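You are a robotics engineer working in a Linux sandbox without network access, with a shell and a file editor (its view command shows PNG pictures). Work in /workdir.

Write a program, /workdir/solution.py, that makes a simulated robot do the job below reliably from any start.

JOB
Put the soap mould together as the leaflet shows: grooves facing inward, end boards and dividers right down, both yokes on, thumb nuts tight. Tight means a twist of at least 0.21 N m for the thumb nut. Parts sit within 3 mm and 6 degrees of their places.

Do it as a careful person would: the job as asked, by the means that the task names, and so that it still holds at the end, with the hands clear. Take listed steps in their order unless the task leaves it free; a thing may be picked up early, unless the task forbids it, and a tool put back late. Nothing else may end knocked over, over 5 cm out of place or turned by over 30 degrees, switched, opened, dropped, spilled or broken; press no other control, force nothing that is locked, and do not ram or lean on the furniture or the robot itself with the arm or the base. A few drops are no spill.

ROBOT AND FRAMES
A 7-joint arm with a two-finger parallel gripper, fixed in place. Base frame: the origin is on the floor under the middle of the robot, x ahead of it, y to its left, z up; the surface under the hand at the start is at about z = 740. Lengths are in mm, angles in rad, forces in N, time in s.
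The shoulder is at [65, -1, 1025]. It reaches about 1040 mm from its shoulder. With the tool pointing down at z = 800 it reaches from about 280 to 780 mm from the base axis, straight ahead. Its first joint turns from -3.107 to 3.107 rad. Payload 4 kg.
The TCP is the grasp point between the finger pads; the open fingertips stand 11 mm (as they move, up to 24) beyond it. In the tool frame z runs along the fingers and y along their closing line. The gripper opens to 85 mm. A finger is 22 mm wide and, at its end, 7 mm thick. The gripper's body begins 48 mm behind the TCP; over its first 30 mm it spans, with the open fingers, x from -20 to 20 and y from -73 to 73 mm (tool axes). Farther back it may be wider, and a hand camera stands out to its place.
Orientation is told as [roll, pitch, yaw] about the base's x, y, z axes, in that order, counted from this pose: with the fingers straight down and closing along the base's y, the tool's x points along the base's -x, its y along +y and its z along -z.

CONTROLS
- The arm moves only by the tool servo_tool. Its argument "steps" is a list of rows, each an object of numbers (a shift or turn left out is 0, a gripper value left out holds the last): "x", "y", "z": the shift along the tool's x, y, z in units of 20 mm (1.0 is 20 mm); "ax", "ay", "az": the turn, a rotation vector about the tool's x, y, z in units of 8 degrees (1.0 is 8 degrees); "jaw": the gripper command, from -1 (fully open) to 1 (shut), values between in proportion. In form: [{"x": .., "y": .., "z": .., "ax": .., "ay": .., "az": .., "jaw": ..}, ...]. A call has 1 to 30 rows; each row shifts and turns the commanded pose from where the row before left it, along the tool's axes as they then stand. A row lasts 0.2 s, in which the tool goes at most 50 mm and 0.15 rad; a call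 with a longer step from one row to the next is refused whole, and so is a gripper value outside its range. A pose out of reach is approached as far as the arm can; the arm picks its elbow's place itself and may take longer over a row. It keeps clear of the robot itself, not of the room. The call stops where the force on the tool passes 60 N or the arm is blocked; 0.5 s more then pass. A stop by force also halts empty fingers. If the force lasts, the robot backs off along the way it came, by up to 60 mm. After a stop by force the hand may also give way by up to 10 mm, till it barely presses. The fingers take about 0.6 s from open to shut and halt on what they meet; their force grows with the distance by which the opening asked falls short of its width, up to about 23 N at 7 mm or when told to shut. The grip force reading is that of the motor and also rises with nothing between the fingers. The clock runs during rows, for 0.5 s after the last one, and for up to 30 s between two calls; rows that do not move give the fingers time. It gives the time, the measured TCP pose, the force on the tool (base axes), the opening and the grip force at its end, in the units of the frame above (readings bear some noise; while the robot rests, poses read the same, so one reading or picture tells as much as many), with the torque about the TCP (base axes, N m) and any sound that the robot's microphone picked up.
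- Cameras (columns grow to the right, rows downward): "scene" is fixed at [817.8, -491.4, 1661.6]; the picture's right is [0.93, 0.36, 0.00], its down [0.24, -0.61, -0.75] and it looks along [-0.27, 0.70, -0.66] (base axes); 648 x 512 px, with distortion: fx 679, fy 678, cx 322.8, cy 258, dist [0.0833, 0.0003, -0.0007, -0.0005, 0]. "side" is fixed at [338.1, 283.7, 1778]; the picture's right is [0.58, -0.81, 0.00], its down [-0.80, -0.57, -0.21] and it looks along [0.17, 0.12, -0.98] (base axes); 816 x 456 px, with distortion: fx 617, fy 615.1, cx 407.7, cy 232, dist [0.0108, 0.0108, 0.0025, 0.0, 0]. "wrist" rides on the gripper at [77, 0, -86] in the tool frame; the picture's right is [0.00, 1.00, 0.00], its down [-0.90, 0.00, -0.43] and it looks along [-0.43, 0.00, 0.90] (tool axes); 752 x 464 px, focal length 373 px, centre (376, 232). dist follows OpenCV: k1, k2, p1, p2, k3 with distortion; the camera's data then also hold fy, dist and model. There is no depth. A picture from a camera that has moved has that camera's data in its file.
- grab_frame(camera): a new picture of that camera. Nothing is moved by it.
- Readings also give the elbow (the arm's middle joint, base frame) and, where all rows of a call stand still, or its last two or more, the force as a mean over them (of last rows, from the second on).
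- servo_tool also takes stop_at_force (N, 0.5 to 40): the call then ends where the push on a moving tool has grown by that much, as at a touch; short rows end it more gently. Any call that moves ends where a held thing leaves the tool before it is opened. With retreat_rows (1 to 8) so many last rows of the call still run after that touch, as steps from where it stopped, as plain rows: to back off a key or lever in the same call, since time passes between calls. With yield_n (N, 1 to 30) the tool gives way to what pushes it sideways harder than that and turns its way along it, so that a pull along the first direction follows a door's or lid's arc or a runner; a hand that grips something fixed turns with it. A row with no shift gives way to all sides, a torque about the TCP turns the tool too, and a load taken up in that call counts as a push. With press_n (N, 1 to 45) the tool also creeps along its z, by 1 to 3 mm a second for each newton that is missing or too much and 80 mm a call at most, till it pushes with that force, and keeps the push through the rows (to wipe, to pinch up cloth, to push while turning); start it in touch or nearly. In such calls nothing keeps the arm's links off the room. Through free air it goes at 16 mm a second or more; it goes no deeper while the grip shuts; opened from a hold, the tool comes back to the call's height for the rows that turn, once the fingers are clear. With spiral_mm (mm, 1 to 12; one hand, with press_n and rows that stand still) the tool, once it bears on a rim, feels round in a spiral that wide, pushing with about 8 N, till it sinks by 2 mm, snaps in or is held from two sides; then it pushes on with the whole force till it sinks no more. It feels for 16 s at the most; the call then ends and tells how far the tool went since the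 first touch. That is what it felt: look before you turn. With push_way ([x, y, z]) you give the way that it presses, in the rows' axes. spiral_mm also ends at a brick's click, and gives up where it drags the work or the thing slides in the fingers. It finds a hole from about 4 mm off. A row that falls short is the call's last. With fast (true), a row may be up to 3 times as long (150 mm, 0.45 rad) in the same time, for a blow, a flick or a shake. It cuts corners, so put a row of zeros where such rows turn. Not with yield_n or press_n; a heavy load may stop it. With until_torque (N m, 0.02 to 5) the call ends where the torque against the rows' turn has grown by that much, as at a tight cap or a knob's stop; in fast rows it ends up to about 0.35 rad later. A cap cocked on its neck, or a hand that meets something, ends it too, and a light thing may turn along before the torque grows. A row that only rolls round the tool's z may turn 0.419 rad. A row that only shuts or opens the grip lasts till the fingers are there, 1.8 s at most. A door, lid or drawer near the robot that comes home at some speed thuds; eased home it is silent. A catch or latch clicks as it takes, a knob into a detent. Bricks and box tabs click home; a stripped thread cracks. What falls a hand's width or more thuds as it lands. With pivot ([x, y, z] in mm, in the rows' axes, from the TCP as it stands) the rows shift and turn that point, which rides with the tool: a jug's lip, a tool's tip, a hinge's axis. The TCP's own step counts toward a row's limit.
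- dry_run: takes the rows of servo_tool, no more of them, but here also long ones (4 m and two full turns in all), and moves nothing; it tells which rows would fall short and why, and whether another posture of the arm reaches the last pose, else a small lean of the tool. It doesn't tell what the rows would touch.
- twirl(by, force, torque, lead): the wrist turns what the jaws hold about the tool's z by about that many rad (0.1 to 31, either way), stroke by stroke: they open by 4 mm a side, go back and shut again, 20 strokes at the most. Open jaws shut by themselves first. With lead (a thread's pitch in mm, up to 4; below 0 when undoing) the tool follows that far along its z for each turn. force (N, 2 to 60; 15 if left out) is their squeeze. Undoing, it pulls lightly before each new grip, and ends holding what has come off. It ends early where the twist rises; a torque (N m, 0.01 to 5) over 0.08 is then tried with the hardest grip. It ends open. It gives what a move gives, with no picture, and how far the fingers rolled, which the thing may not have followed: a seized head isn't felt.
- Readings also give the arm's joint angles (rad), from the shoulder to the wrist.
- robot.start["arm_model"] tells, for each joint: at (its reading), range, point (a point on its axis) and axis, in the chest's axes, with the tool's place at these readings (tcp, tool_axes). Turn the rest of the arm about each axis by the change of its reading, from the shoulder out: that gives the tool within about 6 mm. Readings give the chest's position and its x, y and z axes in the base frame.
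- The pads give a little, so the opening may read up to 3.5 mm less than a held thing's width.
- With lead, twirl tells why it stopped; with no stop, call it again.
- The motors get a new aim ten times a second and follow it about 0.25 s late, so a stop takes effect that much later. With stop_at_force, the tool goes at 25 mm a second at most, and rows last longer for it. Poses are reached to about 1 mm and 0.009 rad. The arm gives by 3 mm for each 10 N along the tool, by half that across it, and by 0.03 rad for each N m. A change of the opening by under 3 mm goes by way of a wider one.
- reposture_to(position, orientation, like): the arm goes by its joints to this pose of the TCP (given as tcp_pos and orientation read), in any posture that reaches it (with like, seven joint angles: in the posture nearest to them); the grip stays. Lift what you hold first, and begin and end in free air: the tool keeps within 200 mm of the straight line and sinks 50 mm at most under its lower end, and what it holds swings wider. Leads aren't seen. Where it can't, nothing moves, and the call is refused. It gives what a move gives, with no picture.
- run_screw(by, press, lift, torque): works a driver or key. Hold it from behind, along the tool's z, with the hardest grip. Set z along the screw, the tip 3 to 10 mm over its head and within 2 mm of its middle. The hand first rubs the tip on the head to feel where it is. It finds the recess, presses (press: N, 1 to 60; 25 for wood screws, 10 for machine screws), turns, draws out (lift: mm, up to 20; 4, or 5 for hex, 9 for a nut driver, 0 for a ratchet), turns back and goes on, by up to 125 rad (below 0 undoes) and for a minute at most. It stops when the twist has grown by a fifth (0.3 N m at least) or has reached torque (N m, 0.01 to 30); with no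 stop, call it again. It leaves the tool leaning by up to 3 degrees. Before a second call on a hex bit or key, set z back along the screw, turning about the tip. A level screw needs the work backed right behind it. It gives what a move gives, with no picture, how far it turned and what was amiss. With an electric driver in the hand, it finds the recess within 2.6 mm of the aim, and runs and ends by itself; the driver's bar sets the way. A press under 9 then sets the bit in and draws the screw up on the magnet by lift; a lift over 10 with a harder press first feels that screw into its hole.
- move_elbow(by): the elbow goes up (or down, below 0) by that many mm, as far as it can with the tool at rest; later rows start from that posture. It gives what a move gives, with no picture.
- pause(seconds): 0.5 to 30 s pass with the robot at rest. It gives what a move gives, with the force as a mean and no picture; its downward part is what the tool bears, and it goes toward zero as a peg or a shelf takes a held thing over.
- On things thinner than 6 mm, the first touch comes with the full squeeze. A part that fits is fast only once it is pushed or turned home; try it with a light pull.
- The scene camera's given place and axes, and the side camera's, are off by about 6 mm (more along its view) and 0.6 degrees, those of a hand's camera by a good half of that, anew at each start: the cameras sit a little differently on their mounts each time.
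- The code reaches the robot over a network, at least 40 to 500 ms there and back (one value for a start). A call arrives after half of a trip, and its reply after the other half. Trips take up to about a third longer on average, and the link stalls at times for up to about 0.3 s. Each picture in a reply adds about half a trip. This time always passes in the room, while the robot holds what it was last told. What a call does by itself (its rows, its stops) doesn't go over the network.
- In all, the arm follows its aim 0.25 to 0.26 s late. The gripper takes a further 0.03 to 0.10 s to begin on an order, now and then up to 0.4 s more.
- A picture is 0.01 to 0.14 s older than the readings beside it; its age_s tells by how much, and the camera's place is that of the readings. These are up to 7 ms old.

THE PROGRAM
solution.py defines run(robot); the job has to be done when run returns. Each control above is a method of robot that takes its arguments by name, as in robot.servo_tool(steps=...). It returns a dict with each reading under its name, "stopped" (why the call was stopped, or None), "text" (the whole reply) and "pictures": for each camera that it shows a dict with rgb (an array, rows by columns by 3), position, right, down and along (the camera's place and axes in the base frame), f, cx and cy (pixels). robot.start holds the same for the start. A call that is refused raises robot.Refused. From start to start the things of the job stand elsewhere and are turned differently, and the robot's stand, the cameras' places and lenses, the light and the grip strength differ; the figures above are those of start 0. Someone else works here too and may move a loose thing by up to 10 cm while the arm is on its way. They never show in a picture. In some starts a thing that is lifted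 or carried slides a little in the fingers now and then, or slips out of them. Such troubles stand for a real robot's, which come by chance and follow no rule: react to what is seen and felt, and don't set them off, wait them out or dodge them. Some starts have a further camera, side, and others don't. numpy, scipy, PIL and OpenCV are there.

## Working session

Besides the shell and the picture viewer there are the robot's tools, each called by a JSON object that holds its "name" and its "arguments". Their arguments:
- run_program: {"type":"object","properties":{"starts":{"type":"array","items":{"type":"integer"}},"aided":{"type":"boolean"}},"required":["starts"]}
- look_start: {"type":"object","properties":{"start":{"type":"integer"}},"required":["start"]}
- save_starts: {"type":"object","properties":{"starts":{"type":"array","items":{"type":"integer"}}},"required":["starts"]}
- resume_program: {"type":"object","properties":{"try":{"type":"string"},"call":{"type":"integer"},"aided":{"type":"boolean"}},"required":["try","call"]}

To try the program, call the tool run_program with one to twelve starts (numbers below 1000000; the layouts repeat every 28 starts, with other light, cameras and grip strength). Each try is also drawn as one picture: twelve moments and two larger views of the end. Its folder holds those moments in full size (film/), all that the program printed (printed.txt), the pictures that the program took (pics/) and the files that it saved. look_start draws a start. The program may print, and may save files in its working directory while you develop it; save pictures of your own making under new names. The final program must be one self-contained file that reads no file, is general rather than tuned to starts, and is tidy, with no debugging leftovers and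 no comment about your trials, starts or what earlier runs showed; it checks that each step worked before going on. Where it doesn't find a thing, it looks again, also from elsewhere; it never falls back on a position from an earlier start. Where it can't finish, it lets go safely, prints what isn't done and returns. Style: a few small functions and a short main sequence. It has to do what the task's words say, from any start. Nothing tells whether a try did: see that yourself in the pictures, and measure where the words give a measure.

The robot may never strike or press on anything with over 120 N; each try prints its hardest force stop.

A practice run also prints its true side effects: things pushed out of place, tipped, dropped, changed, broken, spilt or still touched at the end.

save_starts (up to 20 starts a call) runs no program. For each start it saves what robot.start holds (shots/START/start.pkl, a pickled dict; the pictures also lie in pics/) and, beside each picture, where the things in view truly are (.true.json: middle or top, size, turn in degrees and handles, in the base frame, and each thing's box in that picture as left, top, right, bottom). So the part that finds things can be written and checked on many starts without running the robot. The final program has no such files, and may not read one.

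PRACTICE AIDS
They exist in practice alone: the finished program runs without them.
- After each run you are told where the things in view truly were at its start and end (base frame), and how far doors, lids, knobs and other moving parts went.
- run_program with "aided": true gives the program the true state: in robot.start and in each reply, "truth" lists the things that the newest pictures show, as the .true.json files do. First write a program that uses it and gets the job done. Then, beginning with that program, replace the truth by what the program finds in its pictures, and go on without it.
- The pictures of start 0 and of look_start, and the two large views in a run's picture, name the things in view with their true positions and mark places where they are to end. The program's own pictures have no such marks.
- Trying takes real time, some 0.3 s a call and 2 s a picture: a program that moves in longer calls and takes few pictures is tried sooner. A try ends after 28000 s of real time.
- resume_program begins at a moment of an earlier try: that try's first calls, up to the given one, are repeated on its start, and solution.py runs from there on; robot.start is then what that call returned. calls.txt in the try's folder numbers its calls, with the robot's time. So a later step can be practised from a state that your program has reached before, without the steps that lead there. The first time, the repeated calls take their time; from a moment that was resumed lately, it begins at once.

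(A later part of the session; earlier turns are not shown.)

View /workdir/tmp/scene_0.png

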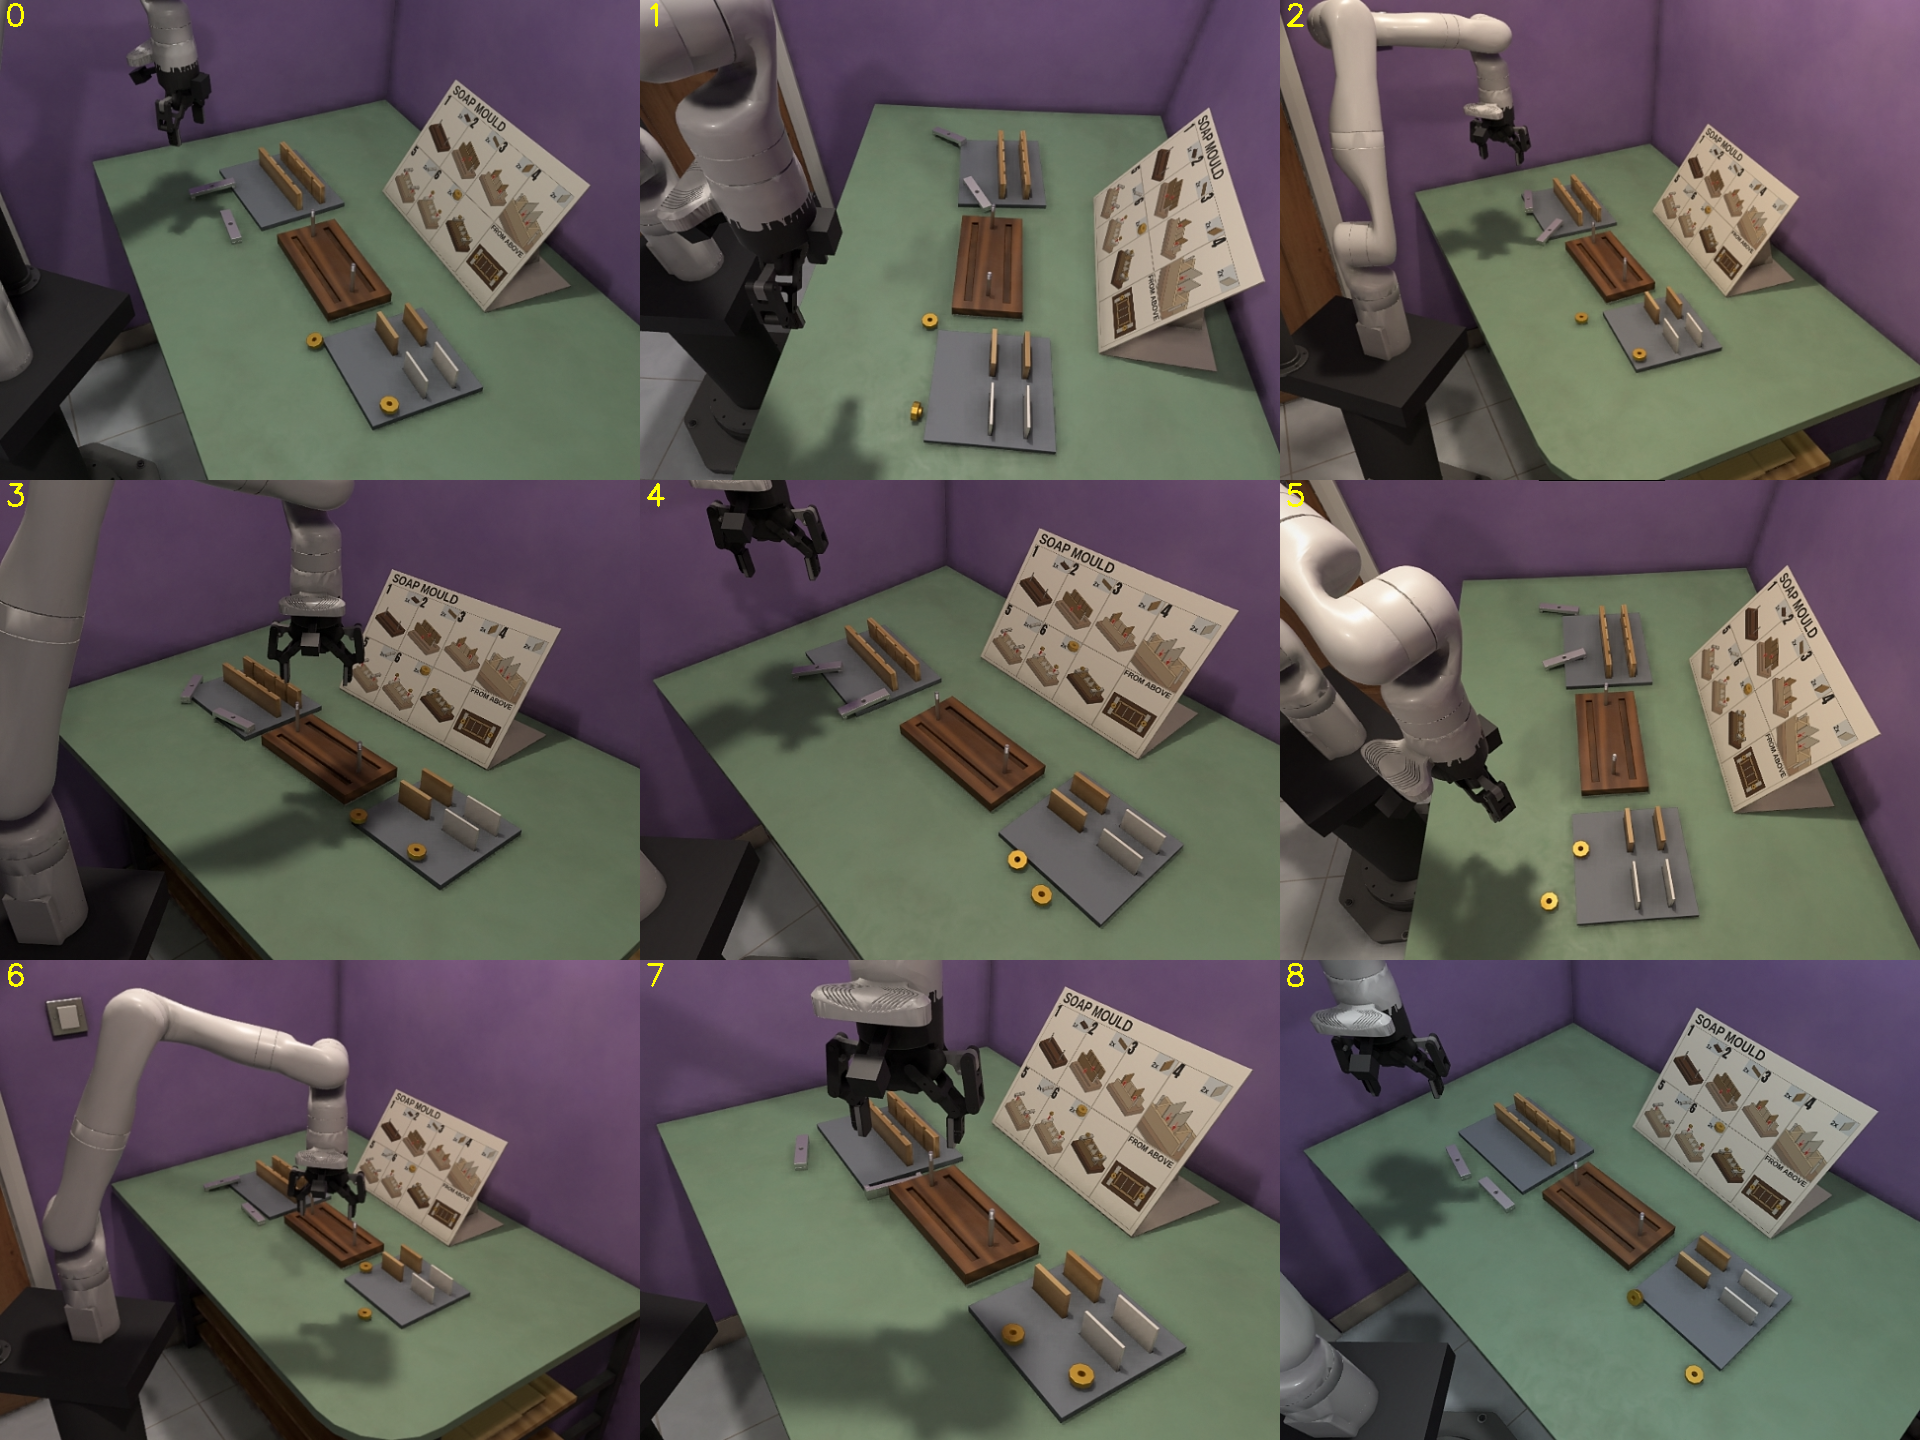

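View /workdir/tmp/leaf.png

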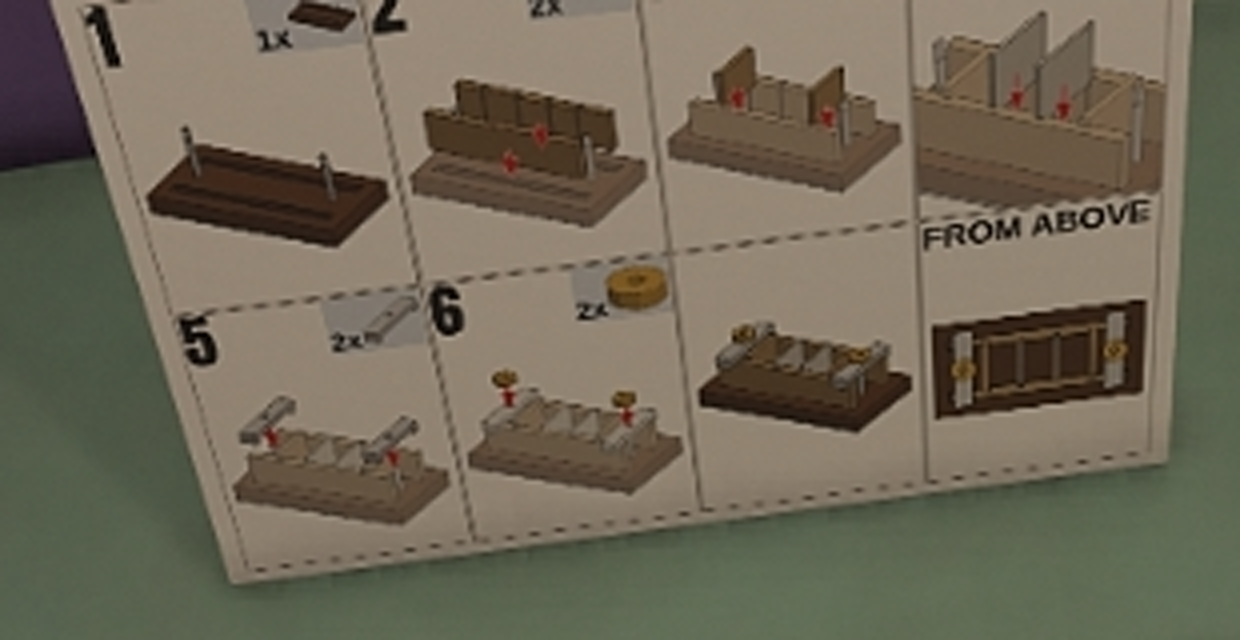

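```bash
cd /workdir; cat > tmp/lay.py <<'E'
import json,pickle,numpy as np
def truth(s):
    seen={}
    for c in ['scene','side','wrist']:
        try: t=json.load(open(f'/workdir/shots/{s}/pics/000_{c}.true.json'))
        except: continue
        for x in t['things']:
            seen[(x['name'],tuple(x['centre']))]=x
    return [seen[k] for k in sorted(seen)]
if __name__=='__main__':
  for s in range(28):
    T=truth(s)
    eb=[x for x in T if x['name']=='end board']; dv=[x for x in T if x['name']=='divider']
    mb=[x for x in T if x['name']=='mould base']
    c=np.mean([x['centre'] for x in eb+dv],0)
    yaw=round(eb[0]['yaw']/45)*45
    a=np.radians(yaw); R=np.array([[np.cos(a),np.sin(a)],[-np.sin(a),np.cos(a)]])
    print('==',s,'yaw',yaw,'base',mb and (R@np.array(mb[0]['centre'][:2])).round(),'div',(R@c[:2]).round(),eb[0]['yaw']-yaw, [( (R@np.array(x['centre'][:2])).round(),(x['yaw']-yaw+180)%360-180) for x in T if x['name']=='grooved side'])
    for x in T:
        if x['name'] in('clamp yoke','thumb nut'):
            print('    ',x['name'],(R@np.array(x['centre'][:2])).round(),x['centre'][2],'yaw',(x['yaw']-yaw+180)%360-180,'tilt',x['tilt'],x['foot_top_z'])
E
python3 tmp/lay.py
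```

```text
== 0 yaw -45 base [ 62. 643.] div [327. 675.] -1.0 [(array([-248.,  657.]), 3.0), (array([-251.,  712.]), -177.0)]
     clamp yoke [-293.  513.] 755.0 yaw -97.0 tilt 7 [740.0, 770.0]
     clamp yoke [-151.  507.] 748.0 yaw 175.0 tilt 0 [740.0, 757.0]
     thumb nut [225. 536.] 750.0 yaw 135.0 tilt 20 [736.0, 764.0]
     thumb nut [404. 584.] 759.0 yaw 156.0 tilt 0 [752.0, 767.0]
== 1 yaw -90 base [] div [227. 686.] 0.0 [(array([-349.,  657.]), 3.0), (array([-352.,  712.]), -177.0)]
     clamp yoke [-476.  518.] 755.0 yaw 53.0 tilt 7 [740.0, 770.0]
     clamp yoke [-251.  605.] 757.0 yaw 31.0 tilt 6 [743.0, 771.0]
     thumb nut [108. 540.] 747.0 yaw -108.0 tilt 0 [740.0, 755.0]
     thumb nut [284. 542.] 754.0 yaw -6.0 tilt 90 [736.0, 773.0]
== 2 yaw -135 base [-88. 593.] div [177. 624.] -5.0 [(array([-397.,  612.]), -3.0), (array([-395.,  666.]), 177.0)]
     clamp yoke [-293.  517.] 755.0 yaw 126.0 tilt 8 [740.0, 771.0]
     clamp yoke [-465.  519.] 760.0 yaw -18.0 tilt 0 [752.0, 769.0]
     thumb nut [237. 510.] 759.0 yaw 66.0 tilt 0 [752.0, 767.0]
     thumb nut [ 65. 453.] 747.0 yaw 9.0 tilt 0 [740.0, 755.0]
== 3 yaw -135 base [-88. 593.] div [177. 635.] 0.0 [(array([-374.,  616.]), -1.0), (array([-373.,  671.]), 179.0)]
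     clamp yoke [-307.  525.] 760.0 yaw 10.0 tilt 0 [752.0, 769.0]
     clamp yoke [-491.  536.] 753.0 yaw -48.0 tilt 0 [745.0, 762.0]
     thumb nut [210. 525.] 759.0 yaw -9.0 tilt 0 [752.0, 767.0]
     thumb nut [ 88. 514.] 759.0 yaw 132.0 tilt 0 [752.0, 767.0]
== 4 yaw -135 base [ 62. 593.] div [327. 636.] 0.0 [(array([-274.,  607.]), -7.0), (array([-268.,  661.]), 173.0)]
     clamp yoke [-170.  520.] 756.0 yaw -100.0 tilt 6 [742.0, 770.0]
     clamp yoke [-330.  508.] 755.0 yaw -126.0 tilt 7 [740.0, 770.0]
     thumb nut [345. 479.] 747.0 yaw -179.0 tilt 0 [740.0, 755.0]
     thumb nut [283. 495.] 750.0 yaw 38.0 tilt 20 [736.0, 764.0]
== 5 yaw -135 base [ 12. 593.] div [277. 635.] 0.0 [(array([-278.,  607.]), 0.0), (array([-278.,  663.]), -180.0)]
     clamp yoke [-239.  509.] 755.0 yaw 105.0 tilt 7 [740.0, 770.0]
     clamp yoke [-434.  501.] 748.0 yaw 77.0 tilt 0 [740.0, 757.0]
     thumb nut [337. 464.] 747.0 yaw -40.0 tilt 0 [740.0, 755.0]
     thumb nut [253. 520.] 759.0 yaw 88.0 tilt 0 [752.0, 767.0]
== 6 yaw -135 base [-38. 643.] div [227. 685.] 0.0 [(array([-328.,  658.]), 0.0), (array([-328.,  713.]), -180.0)]
     clamp yoke [-245.  532.] 748.0 yaw -4.0 tilt 0 [740.0, 757.0]
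     clamp yoke [-434.  540.] 755.0 yaw 76.0 tilt 7 [740.0, 770.0]
     thumb nut [252. 519.] 747.0 yaw -29.0 tilt 0 [740.0, 755.0]
     thumb nut [131. 617.] 759.0 yaw 142.0 tilt 0 [752.0, 767.0]
== 7 yaw -135 base [ 12. 593.] div [277. 635.] 0.0 [(array([-281.,  605.]), -2.0), (array([-279.,  660.]), 178.0)]
     clamp yoke [-133.  547.] 751.0 yaw -97.0 tilt 90 [740.0, 762.0]
     clamp yoke [-326.  449.] 748.0 yaw 158.0 tilt 0 [740.0, 757.0]
     thumb nut [349. 559.] 759.0 yaw -88.0 tilt 0 [752.0, 767.0]
     thumb nut [256. 526.] 759.0 yaw -179.0 tilt 0 [752.0, 767.0]
== 8 yaw -135 base [-38. 593.] div [226. 629.] -1.0 [(array([-324.,  611.]), -2.0), (array([-322.,  666.]), 178.0)]
     clamp yoke [-236.  464.] 748.0 yaw 177.0 tilt 0 [740.0, 757.0]
     clamp yoke [-371.  461.] 748.0 yaw 165.0 tilt 0 [740.0, 757.0]
     thumb nut [298. 461.] 747.0 yaw -179.0 tilt 0 [740.0, 755.0]
     thumb nut [137. 495.] 754.0 yaw -10.0 tilt 55 [736.0, 771.0]
== 9 yaw -135 base [112. 593.] div [367. 624.] -3.0 [(array([-182.,  610.]), 2.0), (array([-184.,  665.]), -178.0)]
     clamp yoke [-129.  561.] 760.0 yaw 22.0 tilt 0 [752.0, 769.0]
     clamp yoke [-307.  502.] 752.0 yaw -64.0 tilt 20 [740.0, 764.0]
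     thumb nut [433. 506.] 759.0 yaw -37.0 tilt 0 [752.0, 767.0]
     thumb nut [290. 559.] 759.0 yaw -39.0 tilt 0 [752.0, 767.0]
== 10 yaw -135 base [ 12. 643.] div [277. 686.] 0.0 [(array([-278.,  658.]), 0.0), (array([-278.,  713.]), -180.0)]
     clamp yoke [-217.  500.] 748.0 yaw -124.0 tilt 0 [740.0, 757.0]
     clamp yoke [-303.  601.] 760.0 yaw 171.0 tilt 0 [752.0, 769.0]
     thumb nut [303. 541.] 747.0 yaw 134.0 tilt 0 [740.0, 755.0]
     thumb nut [189. 527.] 747.0 yaw 33.0 tilt 0 [740.0, 755.0]
== 11 yaw -135 base [ 12. 593.] div [277. 635.] 0.0 [(array([-278.,  607.]), 0.0), (array([-278.,  663.]), -180.0)]
     clamp yoke [-163.  455.] 748.0 yaw 152.0 tilt 0 [740.0, 757.0]
     clamp yoke [-365.  530.] 757.0 yaw -52.0 tilt 8 [742.0, 771.0]
     thumb nut [296. 525.] 759.0 yaw -155.0 tilt 0 [752.0, 767.0]
     thumb nut [237. 499.] 753.0 yaw 164.0 tilt 47 [733.0, 772.0]
== 12 yaw -135 base [-88. 643.] div [163. 655.] -2.0 [(array([-419.,  657.]), -1.0), (array([-418.,  712.]), 179.0)]
     clamp yoke [-297.  518.] 748.0 yaw -10.0 tilt 0 [740.0, 757.0]
     clamp yoke [-520.  544.] 752.0 yaw 147.0 tilt 5 [740.0, 764.0]
     thumb nut [227. 555.] 759.0 yaw -110.0 tilt 0 [752.0, 767.0]
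     thumb nut [109. 511.] 747.0 yaw -120.0 tilt 0 [740.0, 755.0]
== 13 yaw -135 base [-38. 643.] div [227. 685.] 0.0 [(array([-334.,  658.]), -1.0), (array([-334.,  713.]), 179.0)]
     clamp yoke [-272.  525.] 755.0 yaw 97.0 tilt 7 [740.0, 770.0]
     clamp yoke [-482.  586.] 755.0 yaw -160.0 tilt 7 [740.0, 770.0]
     thumb nut [300. 528.] 747.0 yaw -113.0 tilt 0 [740.0, 755.0]
     thumb nut [101. 547.] 747.0 yaw -13.0 tilt 0 [740.0, 755.0]
== 14 yaw -135 base [] div [223. 674.] 3.0 [(array([-328.,  658.]), 0.0), (array([-328.,  713.]), -180.0)]
     clamp yoke [-206.  513.] 748.0 yaw 148.0 tilt 0 [740.0, 757.0]
     clamp yoke [-378.  534.] 755.0 yaw 108.0 tilt 7 [740.0, 770.0]
     thumb nut [259. 503.] 747.0 yaw 58.0 tilt 0 [740.0, 755.0]
     thumb nut [197. 550.] 759.0 yaw 112.0 tilt 0 [752.0, 767.0]
== 15 yaw -135 base [] div [326. 618.] 6.0 [(array([-221.,  609.]), 0.0), (array([-223.,  664.]), -180.0)]
     clamp yoke [-131.  489.] 755.0 yaw 55.0 tilt 7 [740.0, 770.0]
     clamp yoke [-349.  530.] 755.0 yaw -11.0 tilt 7 [740.0, 770.0]
     thumb nut [373. 540.] 759.0 yaw -47.0 tilt 0 [752.0, 767.0]
     thumb nut [173. 492.] 747.0 yaw 117.0 tilt 0 [740.0, 755.0]
== 16 yaw -135 base [-38. 593.] div [227. 636.] 0.0 [(array([-330.,  605.]), 1.0), (array([-331.,  660.]), -179.0)]
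     clamp yoke [-227.  469.] 748.0 yaw -144.0 tilt 0 [740.0, 757.0]
     clamp yoke [-359.  493.] 755.0 yaw 117.0 tilt 7 [740.0, 770.0]
     thumb nut [275. 477.] 747.0 yaw -173.0 tilt 0 [740.0, 755.0]
     thumb nut [180. 475.] 747.0 yaw 28.0 tilt 0 [740.0, 755.0]
== 17 yaw -135 base [ 12. 643.] div [277. 686.] 0.0 [(array([-279.,  663.]), 7.0), (array([-286.,  718.]), -173.0)]
     clamp yoke [-181.  594.] 757.0 yaw 157.0 tilt 5 [744.0, 770.0]
     clamp yoke [-382.  578.] 755.0 yaw -41.0 tilt 8 [741.0, 770.0]
     thumb nut [361. 519.] 747.0 yaw -20.0 tilt 0 [740.0, 755.0]
     thumb nut [247. 560.] 759.0 yaw -15.0 tilt 0 [752.0, 767.0]
== 18 yaw -135 base [ 12. 593.] div [277. 635.] 0.0 [(array([-269.,  612.]), 2.0), (array([-271.,  667.]), -178.0)]
     clamp yoke [-171.  458.] 748.0 yaw 30.0 tilt 0 [740.0, 757.0]
     clamp yoke [-356.  503.] 755.0 yaw 97.0 tilt 7 [740.0, 770.0]
     thumb nut [352. 457.] 747.0 yaw 86.0 tilt 0 [740.0, 755.0]
     thumb nut [187. 480.] 747.0 yaw -74.0 tilt 0 [740.0, 755.0]
== 19 yaw -135 base [ 12. 593.] div [277. 635.] 0.0 [(array([-284.,  618.]), -2.0), (array([-282.,  672.]), 178.0)]
     clamp yoke [-173.  473.] 748.0 yaw -172.0 tilt 0 [740.0, 757.0]
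     clamp yoke [-313.  492.] 755.0 yaw 121.0 tilt 7 [740.0, 770.0]
     thumb nut [361. 478.] 747.0 yaw -109.0 tilt 0 [740.0, 755.0]
     thumb nut [235. 460.] 747.0 yaw 139.0 tilt 0 [740.0, 755.0]
== 20 yaw -135 base [] div [277. 635.] 0.0 [(array([-291.,  610.]), 3.0), (array([-295.,  664.]), -177.0)]
     clamp yoke [-180.  521.] 755.0 yaw -85.0 tilt 7 [740.0, 770.0]
     clamp yoke [-323.  508.] 755.0 yaw -104.0 tilt 7 [740.0, 770.0]
     thumb nut [250. 462.] 747.0 yaw 97.0 tilt 0 [740.0, 755.0]
     thumb nut [334. 560.] 759.0 yaw -176.0 tilt 0 [752.0, 767.0]
== 21 yaw -135 base [] div [227. 636.] 0.0 [(array([-342.,  605.]), 3.0), (array([-345.,  660.]), -177.0)]
     clamp yoke [-281.  503.] 755.0 yaw -132.0 tilt 7 [740.0, 770.0]
     clamp yoke [-390.  521.] 756.0 yaw -46.0 tilt 9 [741.0, 772.0]
     thumb nut [303. 472.] 747.0 yaw 77.0 tilt 0 [740.0, 755.0]
     thumb nut [189. 496.] 750.0 yaw -125.0 tilt 22 [735.0, 764.0]
== 22 yaw -135 base [ 12. 593.] div [277. 635.] 0.0 [(array([-318.,  604.]), 5.0), (array([-322.,  659.]), -175.0)]
     clamp yoke [-223.  450.] 748.0 yaw -172.0 tilt 0 [740.0, 757.0]
     clamp yoke [-345.  529.] 756.0 yaw 88.0 tilt 6 [743.0, 770.0]
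     thumb nut [336. 482.] 747.0 yaw -92.0 tilt 0 [740.0, 755.0]
     thumb nut [199. 510.] 759.0 yaw -19.0 tilt 0 [752.0, 767.0]
== 23 yaw -135 base [] div [327. 636.] 0.0 [(array([-228.,  608.]), 0.0), (array([-228.,  663.]), -180.0)]
     clamp yoke [-164.  486.] 751.0 yaw -3.0 tilt 90 [740.0, 762.0]
     clamp yoke [-347.  544.] 755.0 yaw 153.0 tilt 7 [740.0, 770.0]
     thumb nut [411. 520.] 759.0 yaw 123.0 tilt 0 [752.0, 767.0]
     thumb nut [206. 466.] 747.0 yaw -180.0 tilt 0 [740.0, 755.0]
== 24 yaw -135 base [-88. 643.] div [177. 686.] 0.0 [(array([-378.,  658.]), 0.0), (array([-378.,  713.]), -180.0)]
     clamp yoke [-314.  512.] 748.0 yaw 40.0 tilt 0 [740.0, 757.0]
     clamp yoke [-483.  537.] 751.0 yaw -26.0 tilt 14 [740.0, 762.0]
     thumb nut [248. 518.] 747.0 yaw -91.0 tilt 0 [740.0, 755.0]
     thumb nut [ 90. 581.] 759.0 yaw -173.0 tilt 0 [752.0, 767.0]
== 25 yaw -135 base [ 12. 593.] div [273. 629.] -2.0 [(array([-291.,  613.]), 6.0), (array([-297.,  668.]), -174.0)]
     clamp yoke [-157.  455.] 748.0 yaw -13.0 tilt 0 [740.0, 757.0]
     clamp yoke [-386.  526.] 756.0 yaw 87.0 tilt 6 [742.0, 770.0]
     thumb nut [344. 507.] 759.0 yaw -17.0 tilt 0 [752.0, 767.0]
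     thumb nut [245. 493.] 753.0 yaw -174.0 tilt 56 [737.0, 769.0]
== 26 yaw -135 base [ 62. 593.] div [327. 636.] 0.0 [(array([-248.,  610.]), 5.0), (array([-253.,  665.]), -175.0)]
     clamp yoke [-160.  528.] 755.0 yaw -49.0 tilt 8 [740.0, 771.0]
     clamp yoke [-387.  483.] 748.0 yaw 142.0 tilt 0 [740.0, 757.0]
     thumb nut [382. 511.] 759.0 yaw -81.0 tilt 0 [752.0, 767.0]
     thumb nut [305. 478.] 747.0 yaw -118.0 tilt 0 [740.0, 755.0]
== 27 yaw -135 base [ 12. 593.] div [277. 635.] 0.0 [(array([-264.,  605.]), -1.0), (array([-264.,  660.]), 179.0)]
     clamp yoke [-218.  482.] 755.0 yaw -75.0 tilt 7 [740.0, 770.0]
     clamp yoke [-412.  487.] 748.0 yaw -46.0 tilt 0 [740.0, 757.0]
     thumb nut [331. 496.] 750.0 yaw -28.0 tilt 23 [735.0, 765.0]
     thumb nut [203. 551.] 759.0 yaw -90.0 tilt 0 [752.0, 767.0]
```

View /workdir/tmp/scene_9.png

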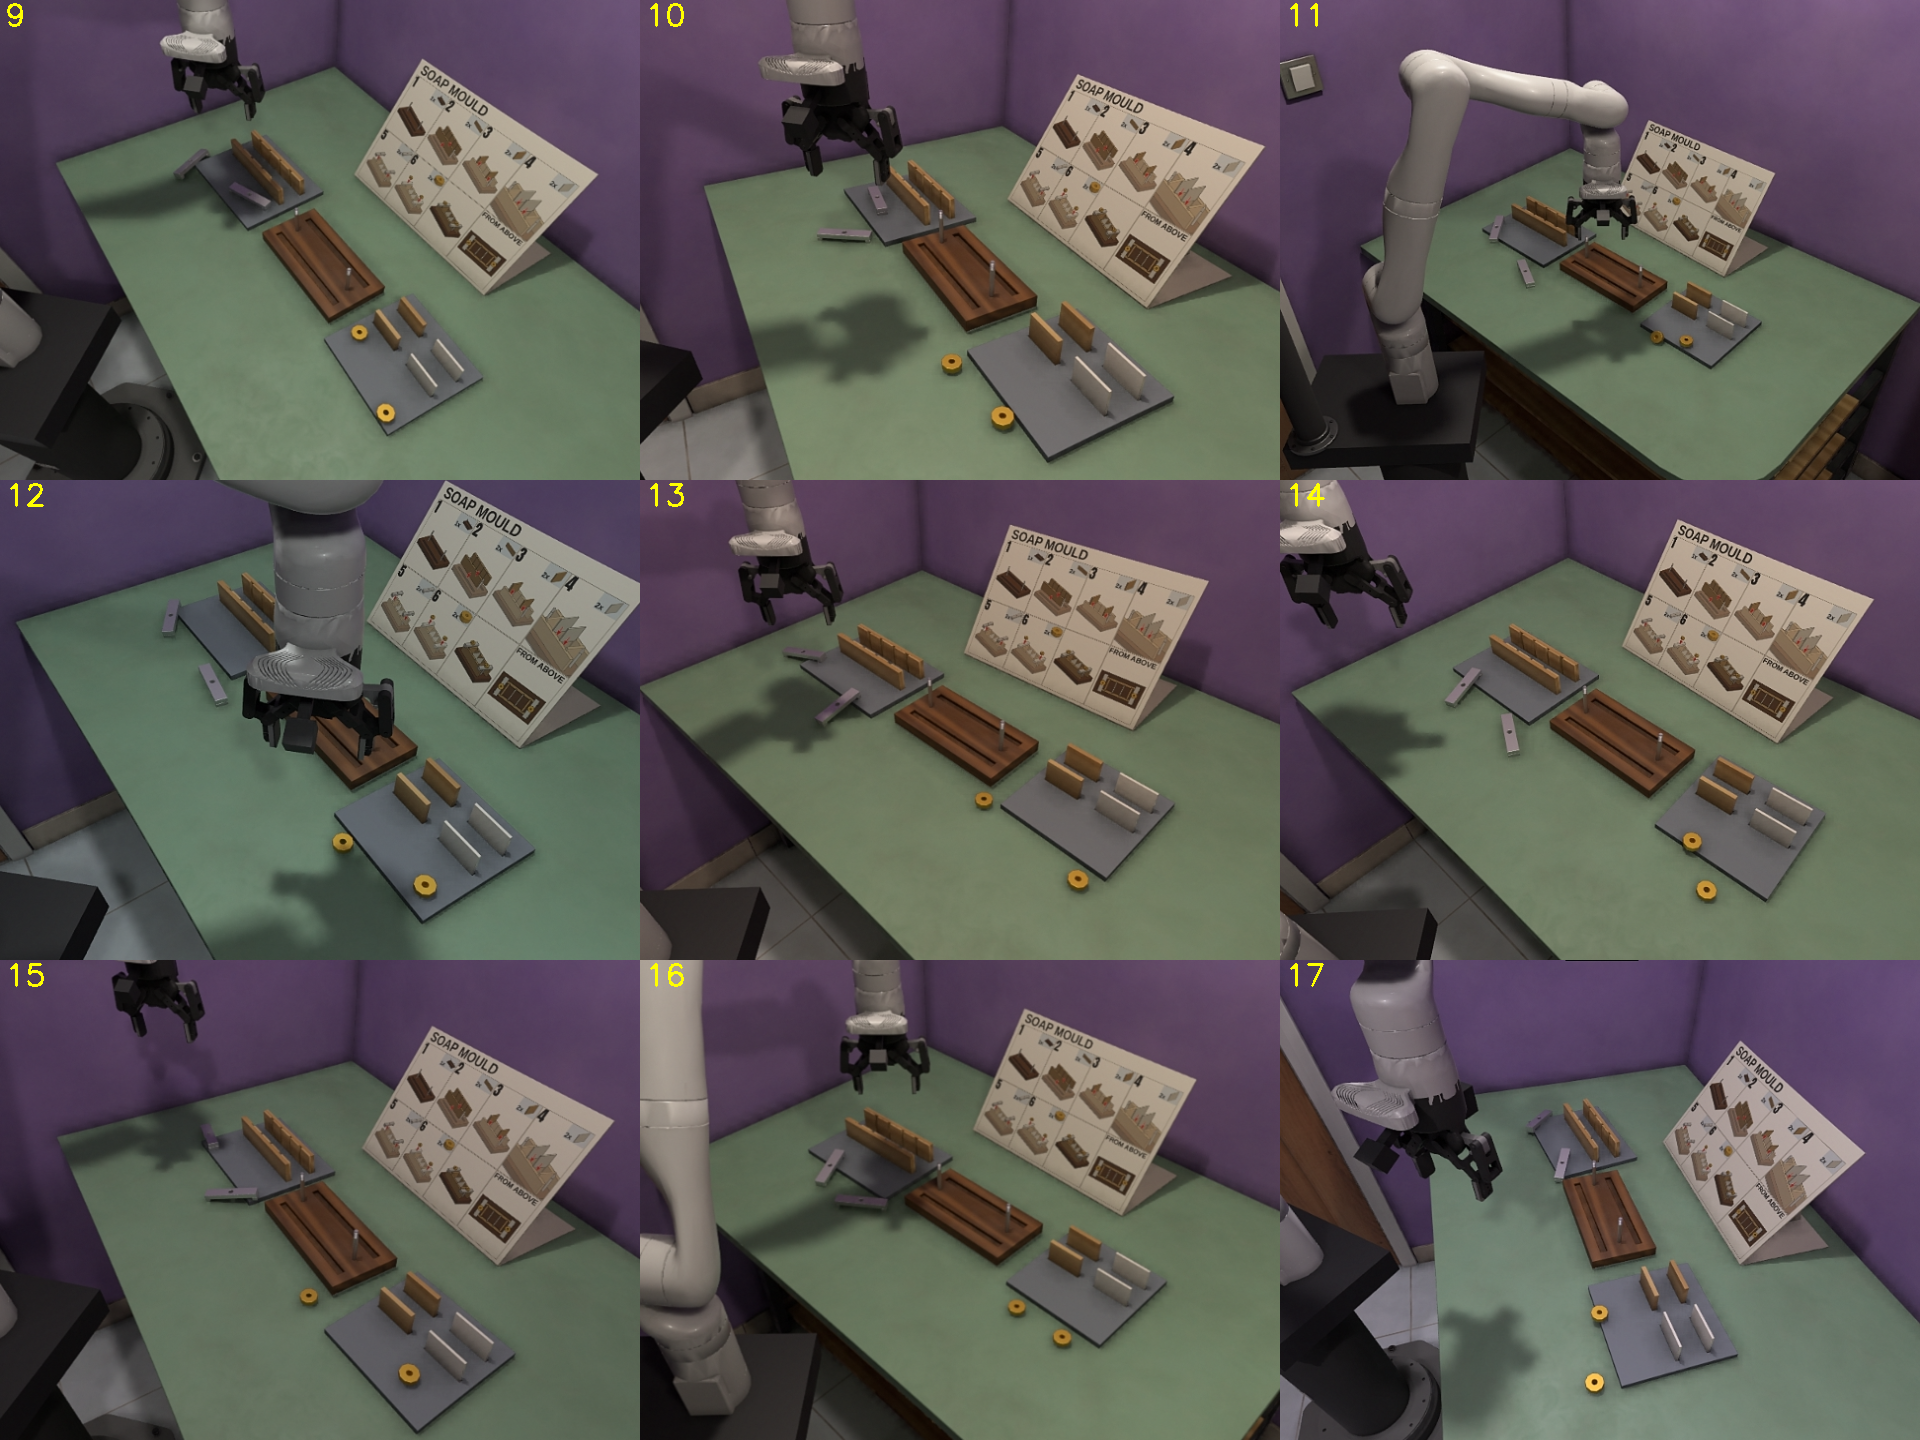

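View /workdir/tmp/scene_18.png

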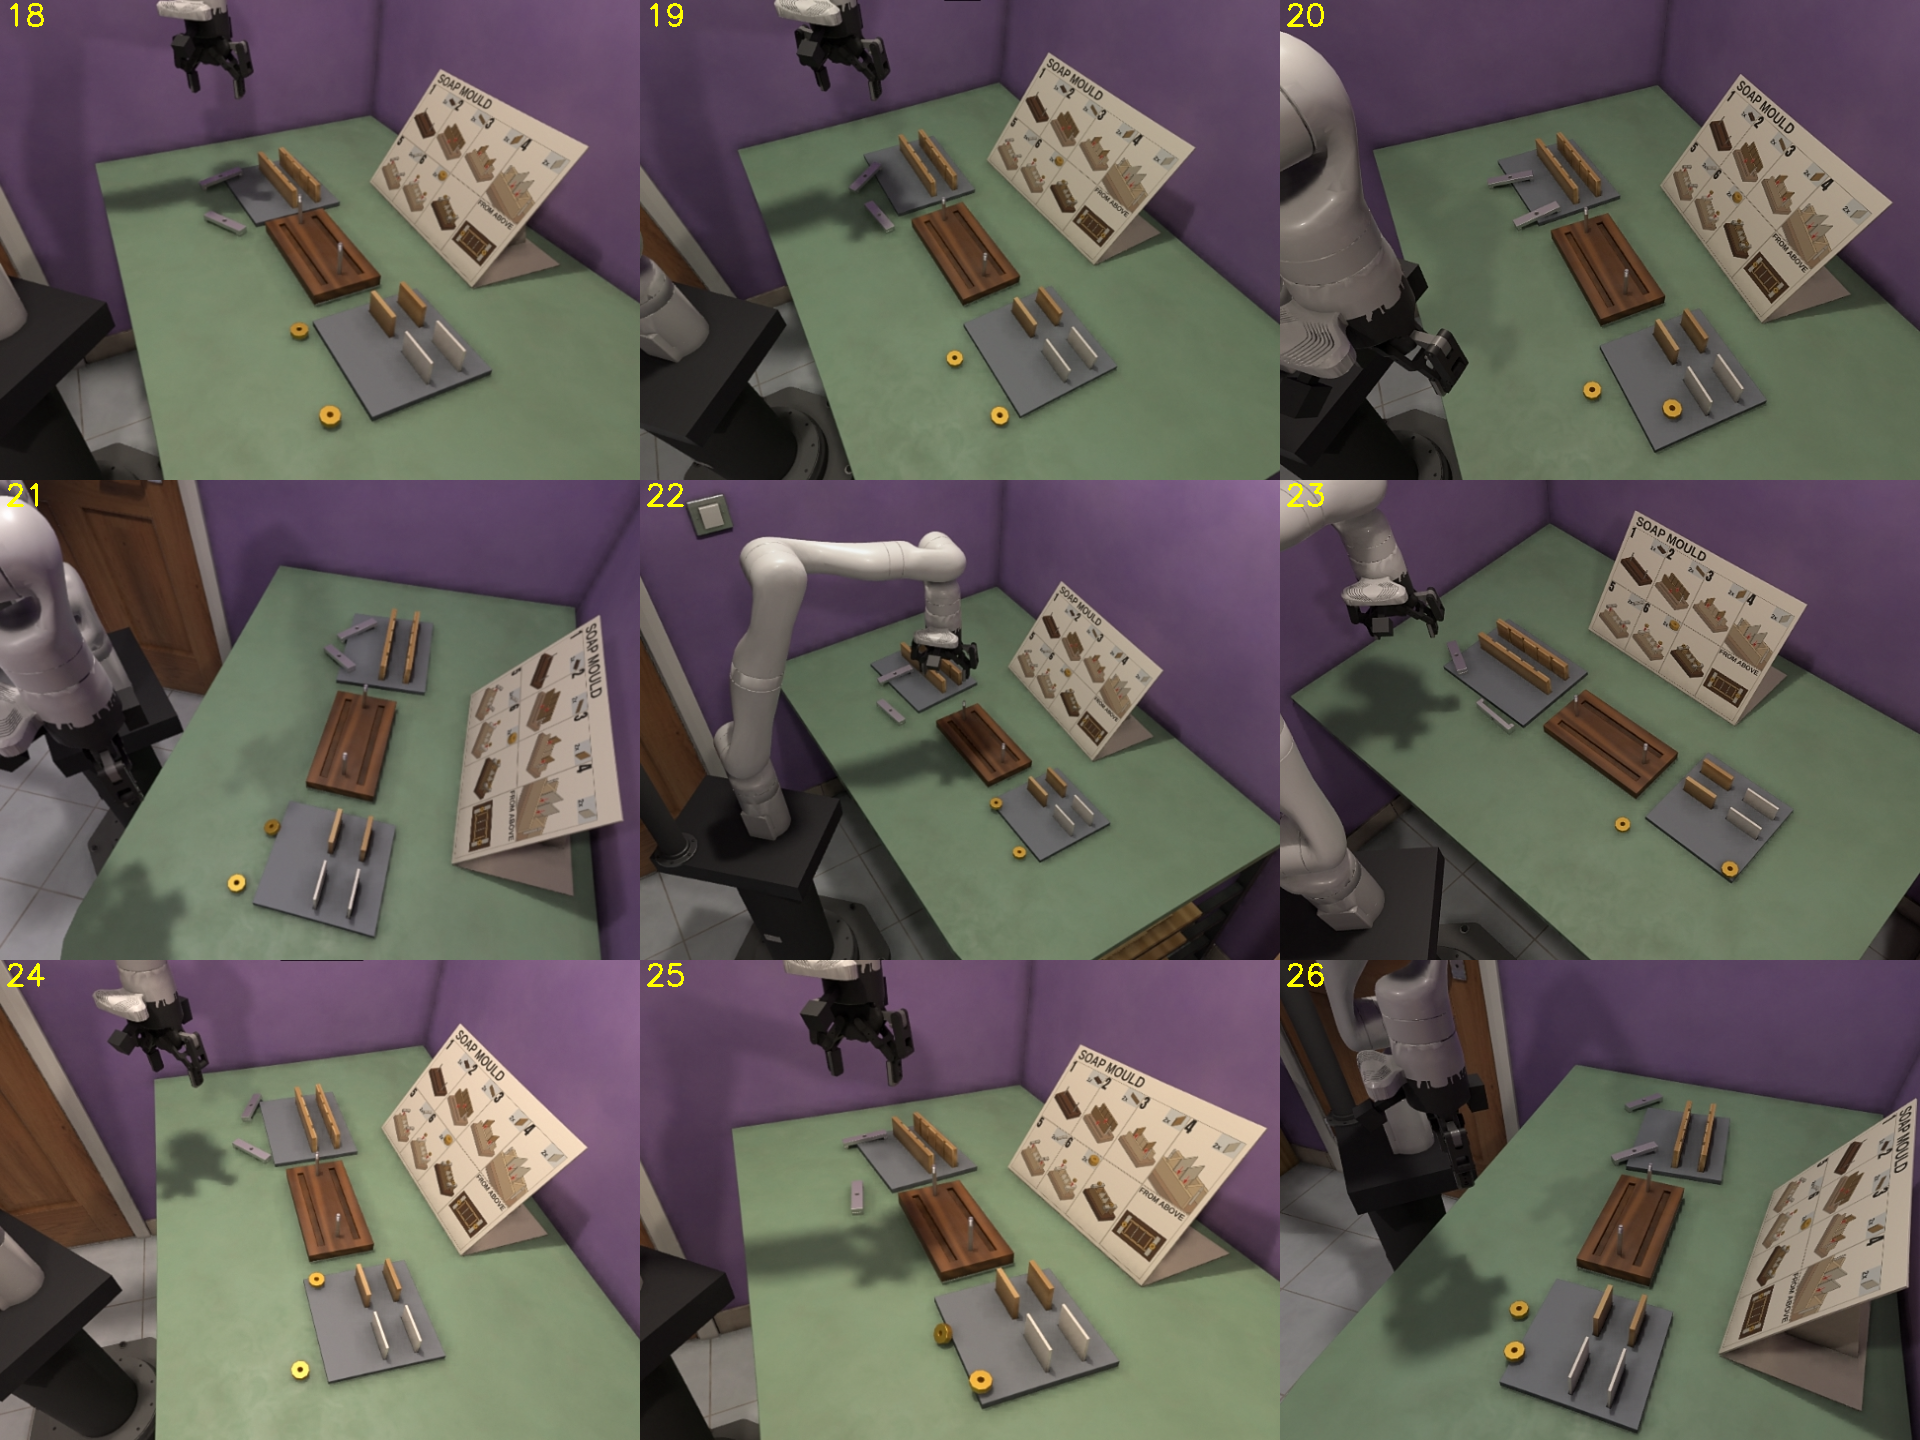

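```bash
cd /workdir; mkdir -p dev; cat > dev/lib0.py <<'E'
import numpy as np, cv2, pickle, time
from scipy.spatial.transform import Rotation as Rot
R0 = np.diag([-1.0, 1.0, -1.0])
def rz(a): return Rot.from_rotvec([0,0,a]).as_matrix()
def ori2R(o): return Rot.from_euler('xyz', o).as_matrix() @ R0
def down(yaw): return rz(yaw) @ R0
class Arm:
    def __init__(s, robot):
        s.r = robot; s.last = robot.start; s.jaw=-1.0
    @property
    def p(s): return np.array(s.last['tcp_pos'], float)
    @property
    def R(s): return ori2R(s.last['orientation'])
    def rows(s, p, R, step=45., turn=0.14, p0=None, R0_=None):
        p0 = s.p if p0 is None else p0; Ra = s.R if R0_ is None else R0_
        rv = Rot.from_matrix(Ra.T @ R).as_rotvec()
        n = max(1, int(np.ceil(max(np.linalg.norm(p-p0)/step, np.linalg.norm(rv)/turn))))
        out=[]
        for i in range(n):
            Ri = Ra @ Rot.from_rotvec(rv*i/n).as_matrix()
            d = Ri.T @ (p-p0)/n/20; a = rv/n/np.radians(8)
            out.append(dict(x=d[0],y=d[1],z=d[2],ax=a[0],ay=a[1],az=a[2]))
        return [{k:float(v) for k,v in o.items()} for o in out]
    def go(s, p, R=None, jaw=None, step=45., hold=0, **kw):
        R = s.R if R is None else R
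        rows = s.rows(np.array(p,float), R, step) + [dict(x=0.0) for _ in range(hold)]
        if jaw is not None: rows[0]['jaw']=jaw
        while rows:
            s.last = s.r.servo_tool(steps=rows[:30], **kw); rows=rows[30:]
        return s.last
def brief(r):
    return {k:r.get(k) for k in ('time','tcp_pos','orientation','force','wrist_torque','gripper_width','grip_force','stopped')}
E
cat > dev/ex1.py <<'E'
def run(robot):
    a=Arm(robot)
    T=robot.start['truth']
    print(T)
    base=np.array([499.,411.,740.]); yaw=np.radians(-45)
    ex=rz(yaw)[:,0]; ey=rz(yaw)[:,1]
    recs=[]
    def look(target, h, tyaw, pitch=0.):
        # camera looks at target from distance h
        R=down(tyaw)@Rot.from_rotvec([0,pitch,0]).as_matrix()
        al=R@np.array([-0.43,0,0.903])
        cam=np.array(target)-al*h
        p=cam-R@np.array([77,0,-86.])
        r=a.go(p,R,hold=2)
        print(np.round(p,1),brief(r),r['joint angles'],list(r['pictures']))
        g=robot.grab_frame(camera='wrist')
        print(g['text'],list(g['pictures']))
        recs.append((g['pictures']['wrist'],g.get('truth'),brief(g)))
    t0=yaw+np.pi/2
    print(a.go(a.p+[0,0,30])['text'])
    look(base+[0,0,25],260,t0)
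    look(base+[0,0,25],240,t0,0.44)
    look(base+[0,0,25]-ex*70,200,t0,0.3)
    look(base+[0,0,25]+ex*70,200,t0,0.3)
    look([308,660,790],200,t0,0.3)
    look([308,660,790],200,t0,0.)
    look([252,465,750],150,t0,0.)
    look([252,465,750],150,t0,-0.4)
    look([155,570,750],170,t0,0.)
    a.go(a.p+[0,0,100])
    look([700,250,790],200,t0,0.)
    look([538,220,750],150,t0,0.)
    look([699,127,759],150,t0,0.)
    pickle.dump(recs,open('recs.pkl','wb'))
E
cat dev/lib0.py dev/ex1.py > solution.py
```

```text
(no output)
```

{"name": "run_program", "arguments": {"starts": [0], "aided": true}}

```text
start 0: the program ran to its end; ended at 31 s after 26 calls; force stops 0; side effects: none; picture: runs/003_start0/film.png
truly, at the start (base frame, mm): grooved side middle [289.0, 640.0, 771.0], turned -42.0 degrees; end board middle [654.0, 263.0, 771.0], turned -46.0 degrees; divider middle [723.0, 191.0, 771.0], turned -46.0 degrees; clamp yoke middle [155.0, 570.0, 755.0], turned -142.0 degrees; grooved side middle [326.0, 681.0, 771.0], turned 138.0 degrees; end board middle [693.0, 301.0, 771.0], turned -46.0 degrees; divider middle [763.0, 229.0, 771.0], turned -46.0 degrees; clamp yoke middle [252.0, 465.0, 748.0], turned 130.0 degrees; thumb nut middle [538.0, 220.0, 750.0], turned 90.0 degrees; thumb nut middle [699.0, 127.0, 759.0], turned 111.0 degrees; sides board middle [289.0, 640.0, 746.0], turned -42.0 degrees; mould base middle [499.0, 411.0, 791.0], turned -45.0 degrees
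truly, at the end (base frame, mm): grooved side middle [289.0, 640.0, 771.0], turned -42.0 degrees; end board middle [654.0, 263.0, 771.0], turned -46.0 degrees; divider middle [723.0, 191.0, 771.0], turned -46.0 degrees; clamp yoke middle [155.0, 570.0, 755.0], turned -142.0 degrees; grooved side middle [326.0, 681.0, 771.0], turned 138.0 degrees; end board middle [693.0, 301.0, 771.0], turned -46.0 degrees; divider middle [763.0, 229.0, 771.0], turned -46.0 degrees; clamp yoke middle [252.0, 465.0, 748.0], turned 130.0 degrees; thumb nut middle [538.0, 220.0, 750.0], turned 90.0 degrees; thumb nut middle [699.0, 127.0, 759.0], turned 111.0 degrees; dividers board middle [688.0, 227.0, 746.0], turned -46.0 degrees; mould base middle [499.0, 411.0, 791.0], turned -45.0 degrees
force': 0.0, 'stopped': None} [0.552, 1.431, -1.737, 0.286, 1.669, 2.049, 3.077] []
taken ['wrist']
[321.7 673.7 883. ] {'time': 13.4, 'tcp_pos': [494.6, 460.7, 863.7], 'orientation': [-0.002, 0.293, 0.78], 'force': [0.5, 0.2, 0.1], 'wrist_torque': [0.02, 0.0, 0.0], 'gripper_width': 85.2, 'grip_force': 0.1, 'stopped': None} [0.817, 1.407, -1.892, 0.037, 1.866, 2.039, 3.063] []
taken ['wrist']
[301.6 653.6 884.6] {'time': 16.2, 'tcp_pos': [301.0, 653.8, 884.6], 'orientation': [-0.002, -0.002, 0.785], 'force': [-0.1, 0.6, -0.7], 'wrist_torque': [-0.02, -0.03, -0.02], 'gripper_width': 85.2, 'grip_force': 0.0, 'stopped': None} [1.056, 1.382, -1.765, 0.426, 1.67, 1.822, 2.44] []
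taken ['wrist']
[260.8 473.8 799.4] {'time': 18.5, 'tcp_pos': [260.4, 473.1, 799.6], 'orientation': [-0.002, -0.002, 0.785], 'force': [0.0, -0.1, -0.3], 'wrist_torque': [0.01, -0.01, 0.01], 'gripper_width': 85.2, 'grip_force': 0.0, 'stopped': None} [0.55, 1.484, -1.682, 1.562, 1.485, 1.684, 1.806] []
taken ['wrist']
[246.5 459.5 800.4] {'time': 20.2, 'tcp_pos': [246.6, 460.0, 801.0], 'orientation': [-0.001, -0.396, 0.782], 'force': [0.1, 0.2, 0.3], 'wrist_torque': [-0.04, 0.01, 0.03], 'gripper_width': 85.2, 'grip_force': 0.1, 'stopped': None} [0.536, 1.428, -1.6, 2.014, 1.817, 1.616, 1.375] []
taken ['wrist']
[157.8 572.8 817.5] {'time': 22.1, 'tcp_pos': [157.1, 572.1, 818.4], 'orientation': [0.003, 0.002, 0.792], 'force': [0.3, 1.0, -0.3], 'wrist_torque': [-0.01, -0.03, 0.02], 'gripper_width': 85.2, 'grip_force': 0.1, 'stopped': None} [0.885, 1.454, -1.674, 1.271, 1.487, 1.698, 1.766] []
taken ['wrist']
[693.6 243.6 884.6] {'time': 27.4, 'tcp_pos': [668.6, 257.0, 885.5], 'orientation': [0.003, 0.0, 0.78], 'force': [-0.1, 0.6, 0.1], 'wrist_torque': [-0.01, -0.03, 0.02], 'gripper_width': 85.2, 'grip_force': 0.0, 'stopped': None} [0.106, 1.415, -1.847, 0.745, 1.665, 1.871, 3.063] []
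taken ['wrist']
[546.8 228.8 799.4] {'time': 29.3, 'tcp_pos': [546.7, 229.3, 799.8], 'orientation': [-0.005, -0.005, 0.787], 'force': [-0.2, 0.4, 0.2], 'wrist_torque': [0.03, 0.02, 0.0], 'gripper_width': 85.2, 'grip_force': 0.1, 'stopped': None} [-0.143, 1.508, -1.71, 1.473, 1.529, 1.716, 2.592] []
taken ['wrist']
[707.8 135.8 808.4] {'time': 31.2, 'tcp_pos': [675.2, 151.4, 805.3], 'orientation': [-0.005, -0.002, 0.771], 'force': [0.1, 0.5, -0.1], 'wrist_torque': [0.0, -0.02, 0.01], 'gripper_width': 85.2, 'grip_force': 0.0, 'stopped': None} [-0.15, 1.566, -1.852, 1.019, 1.721, 1.813, 3.061] []
taken ['wrist']
```

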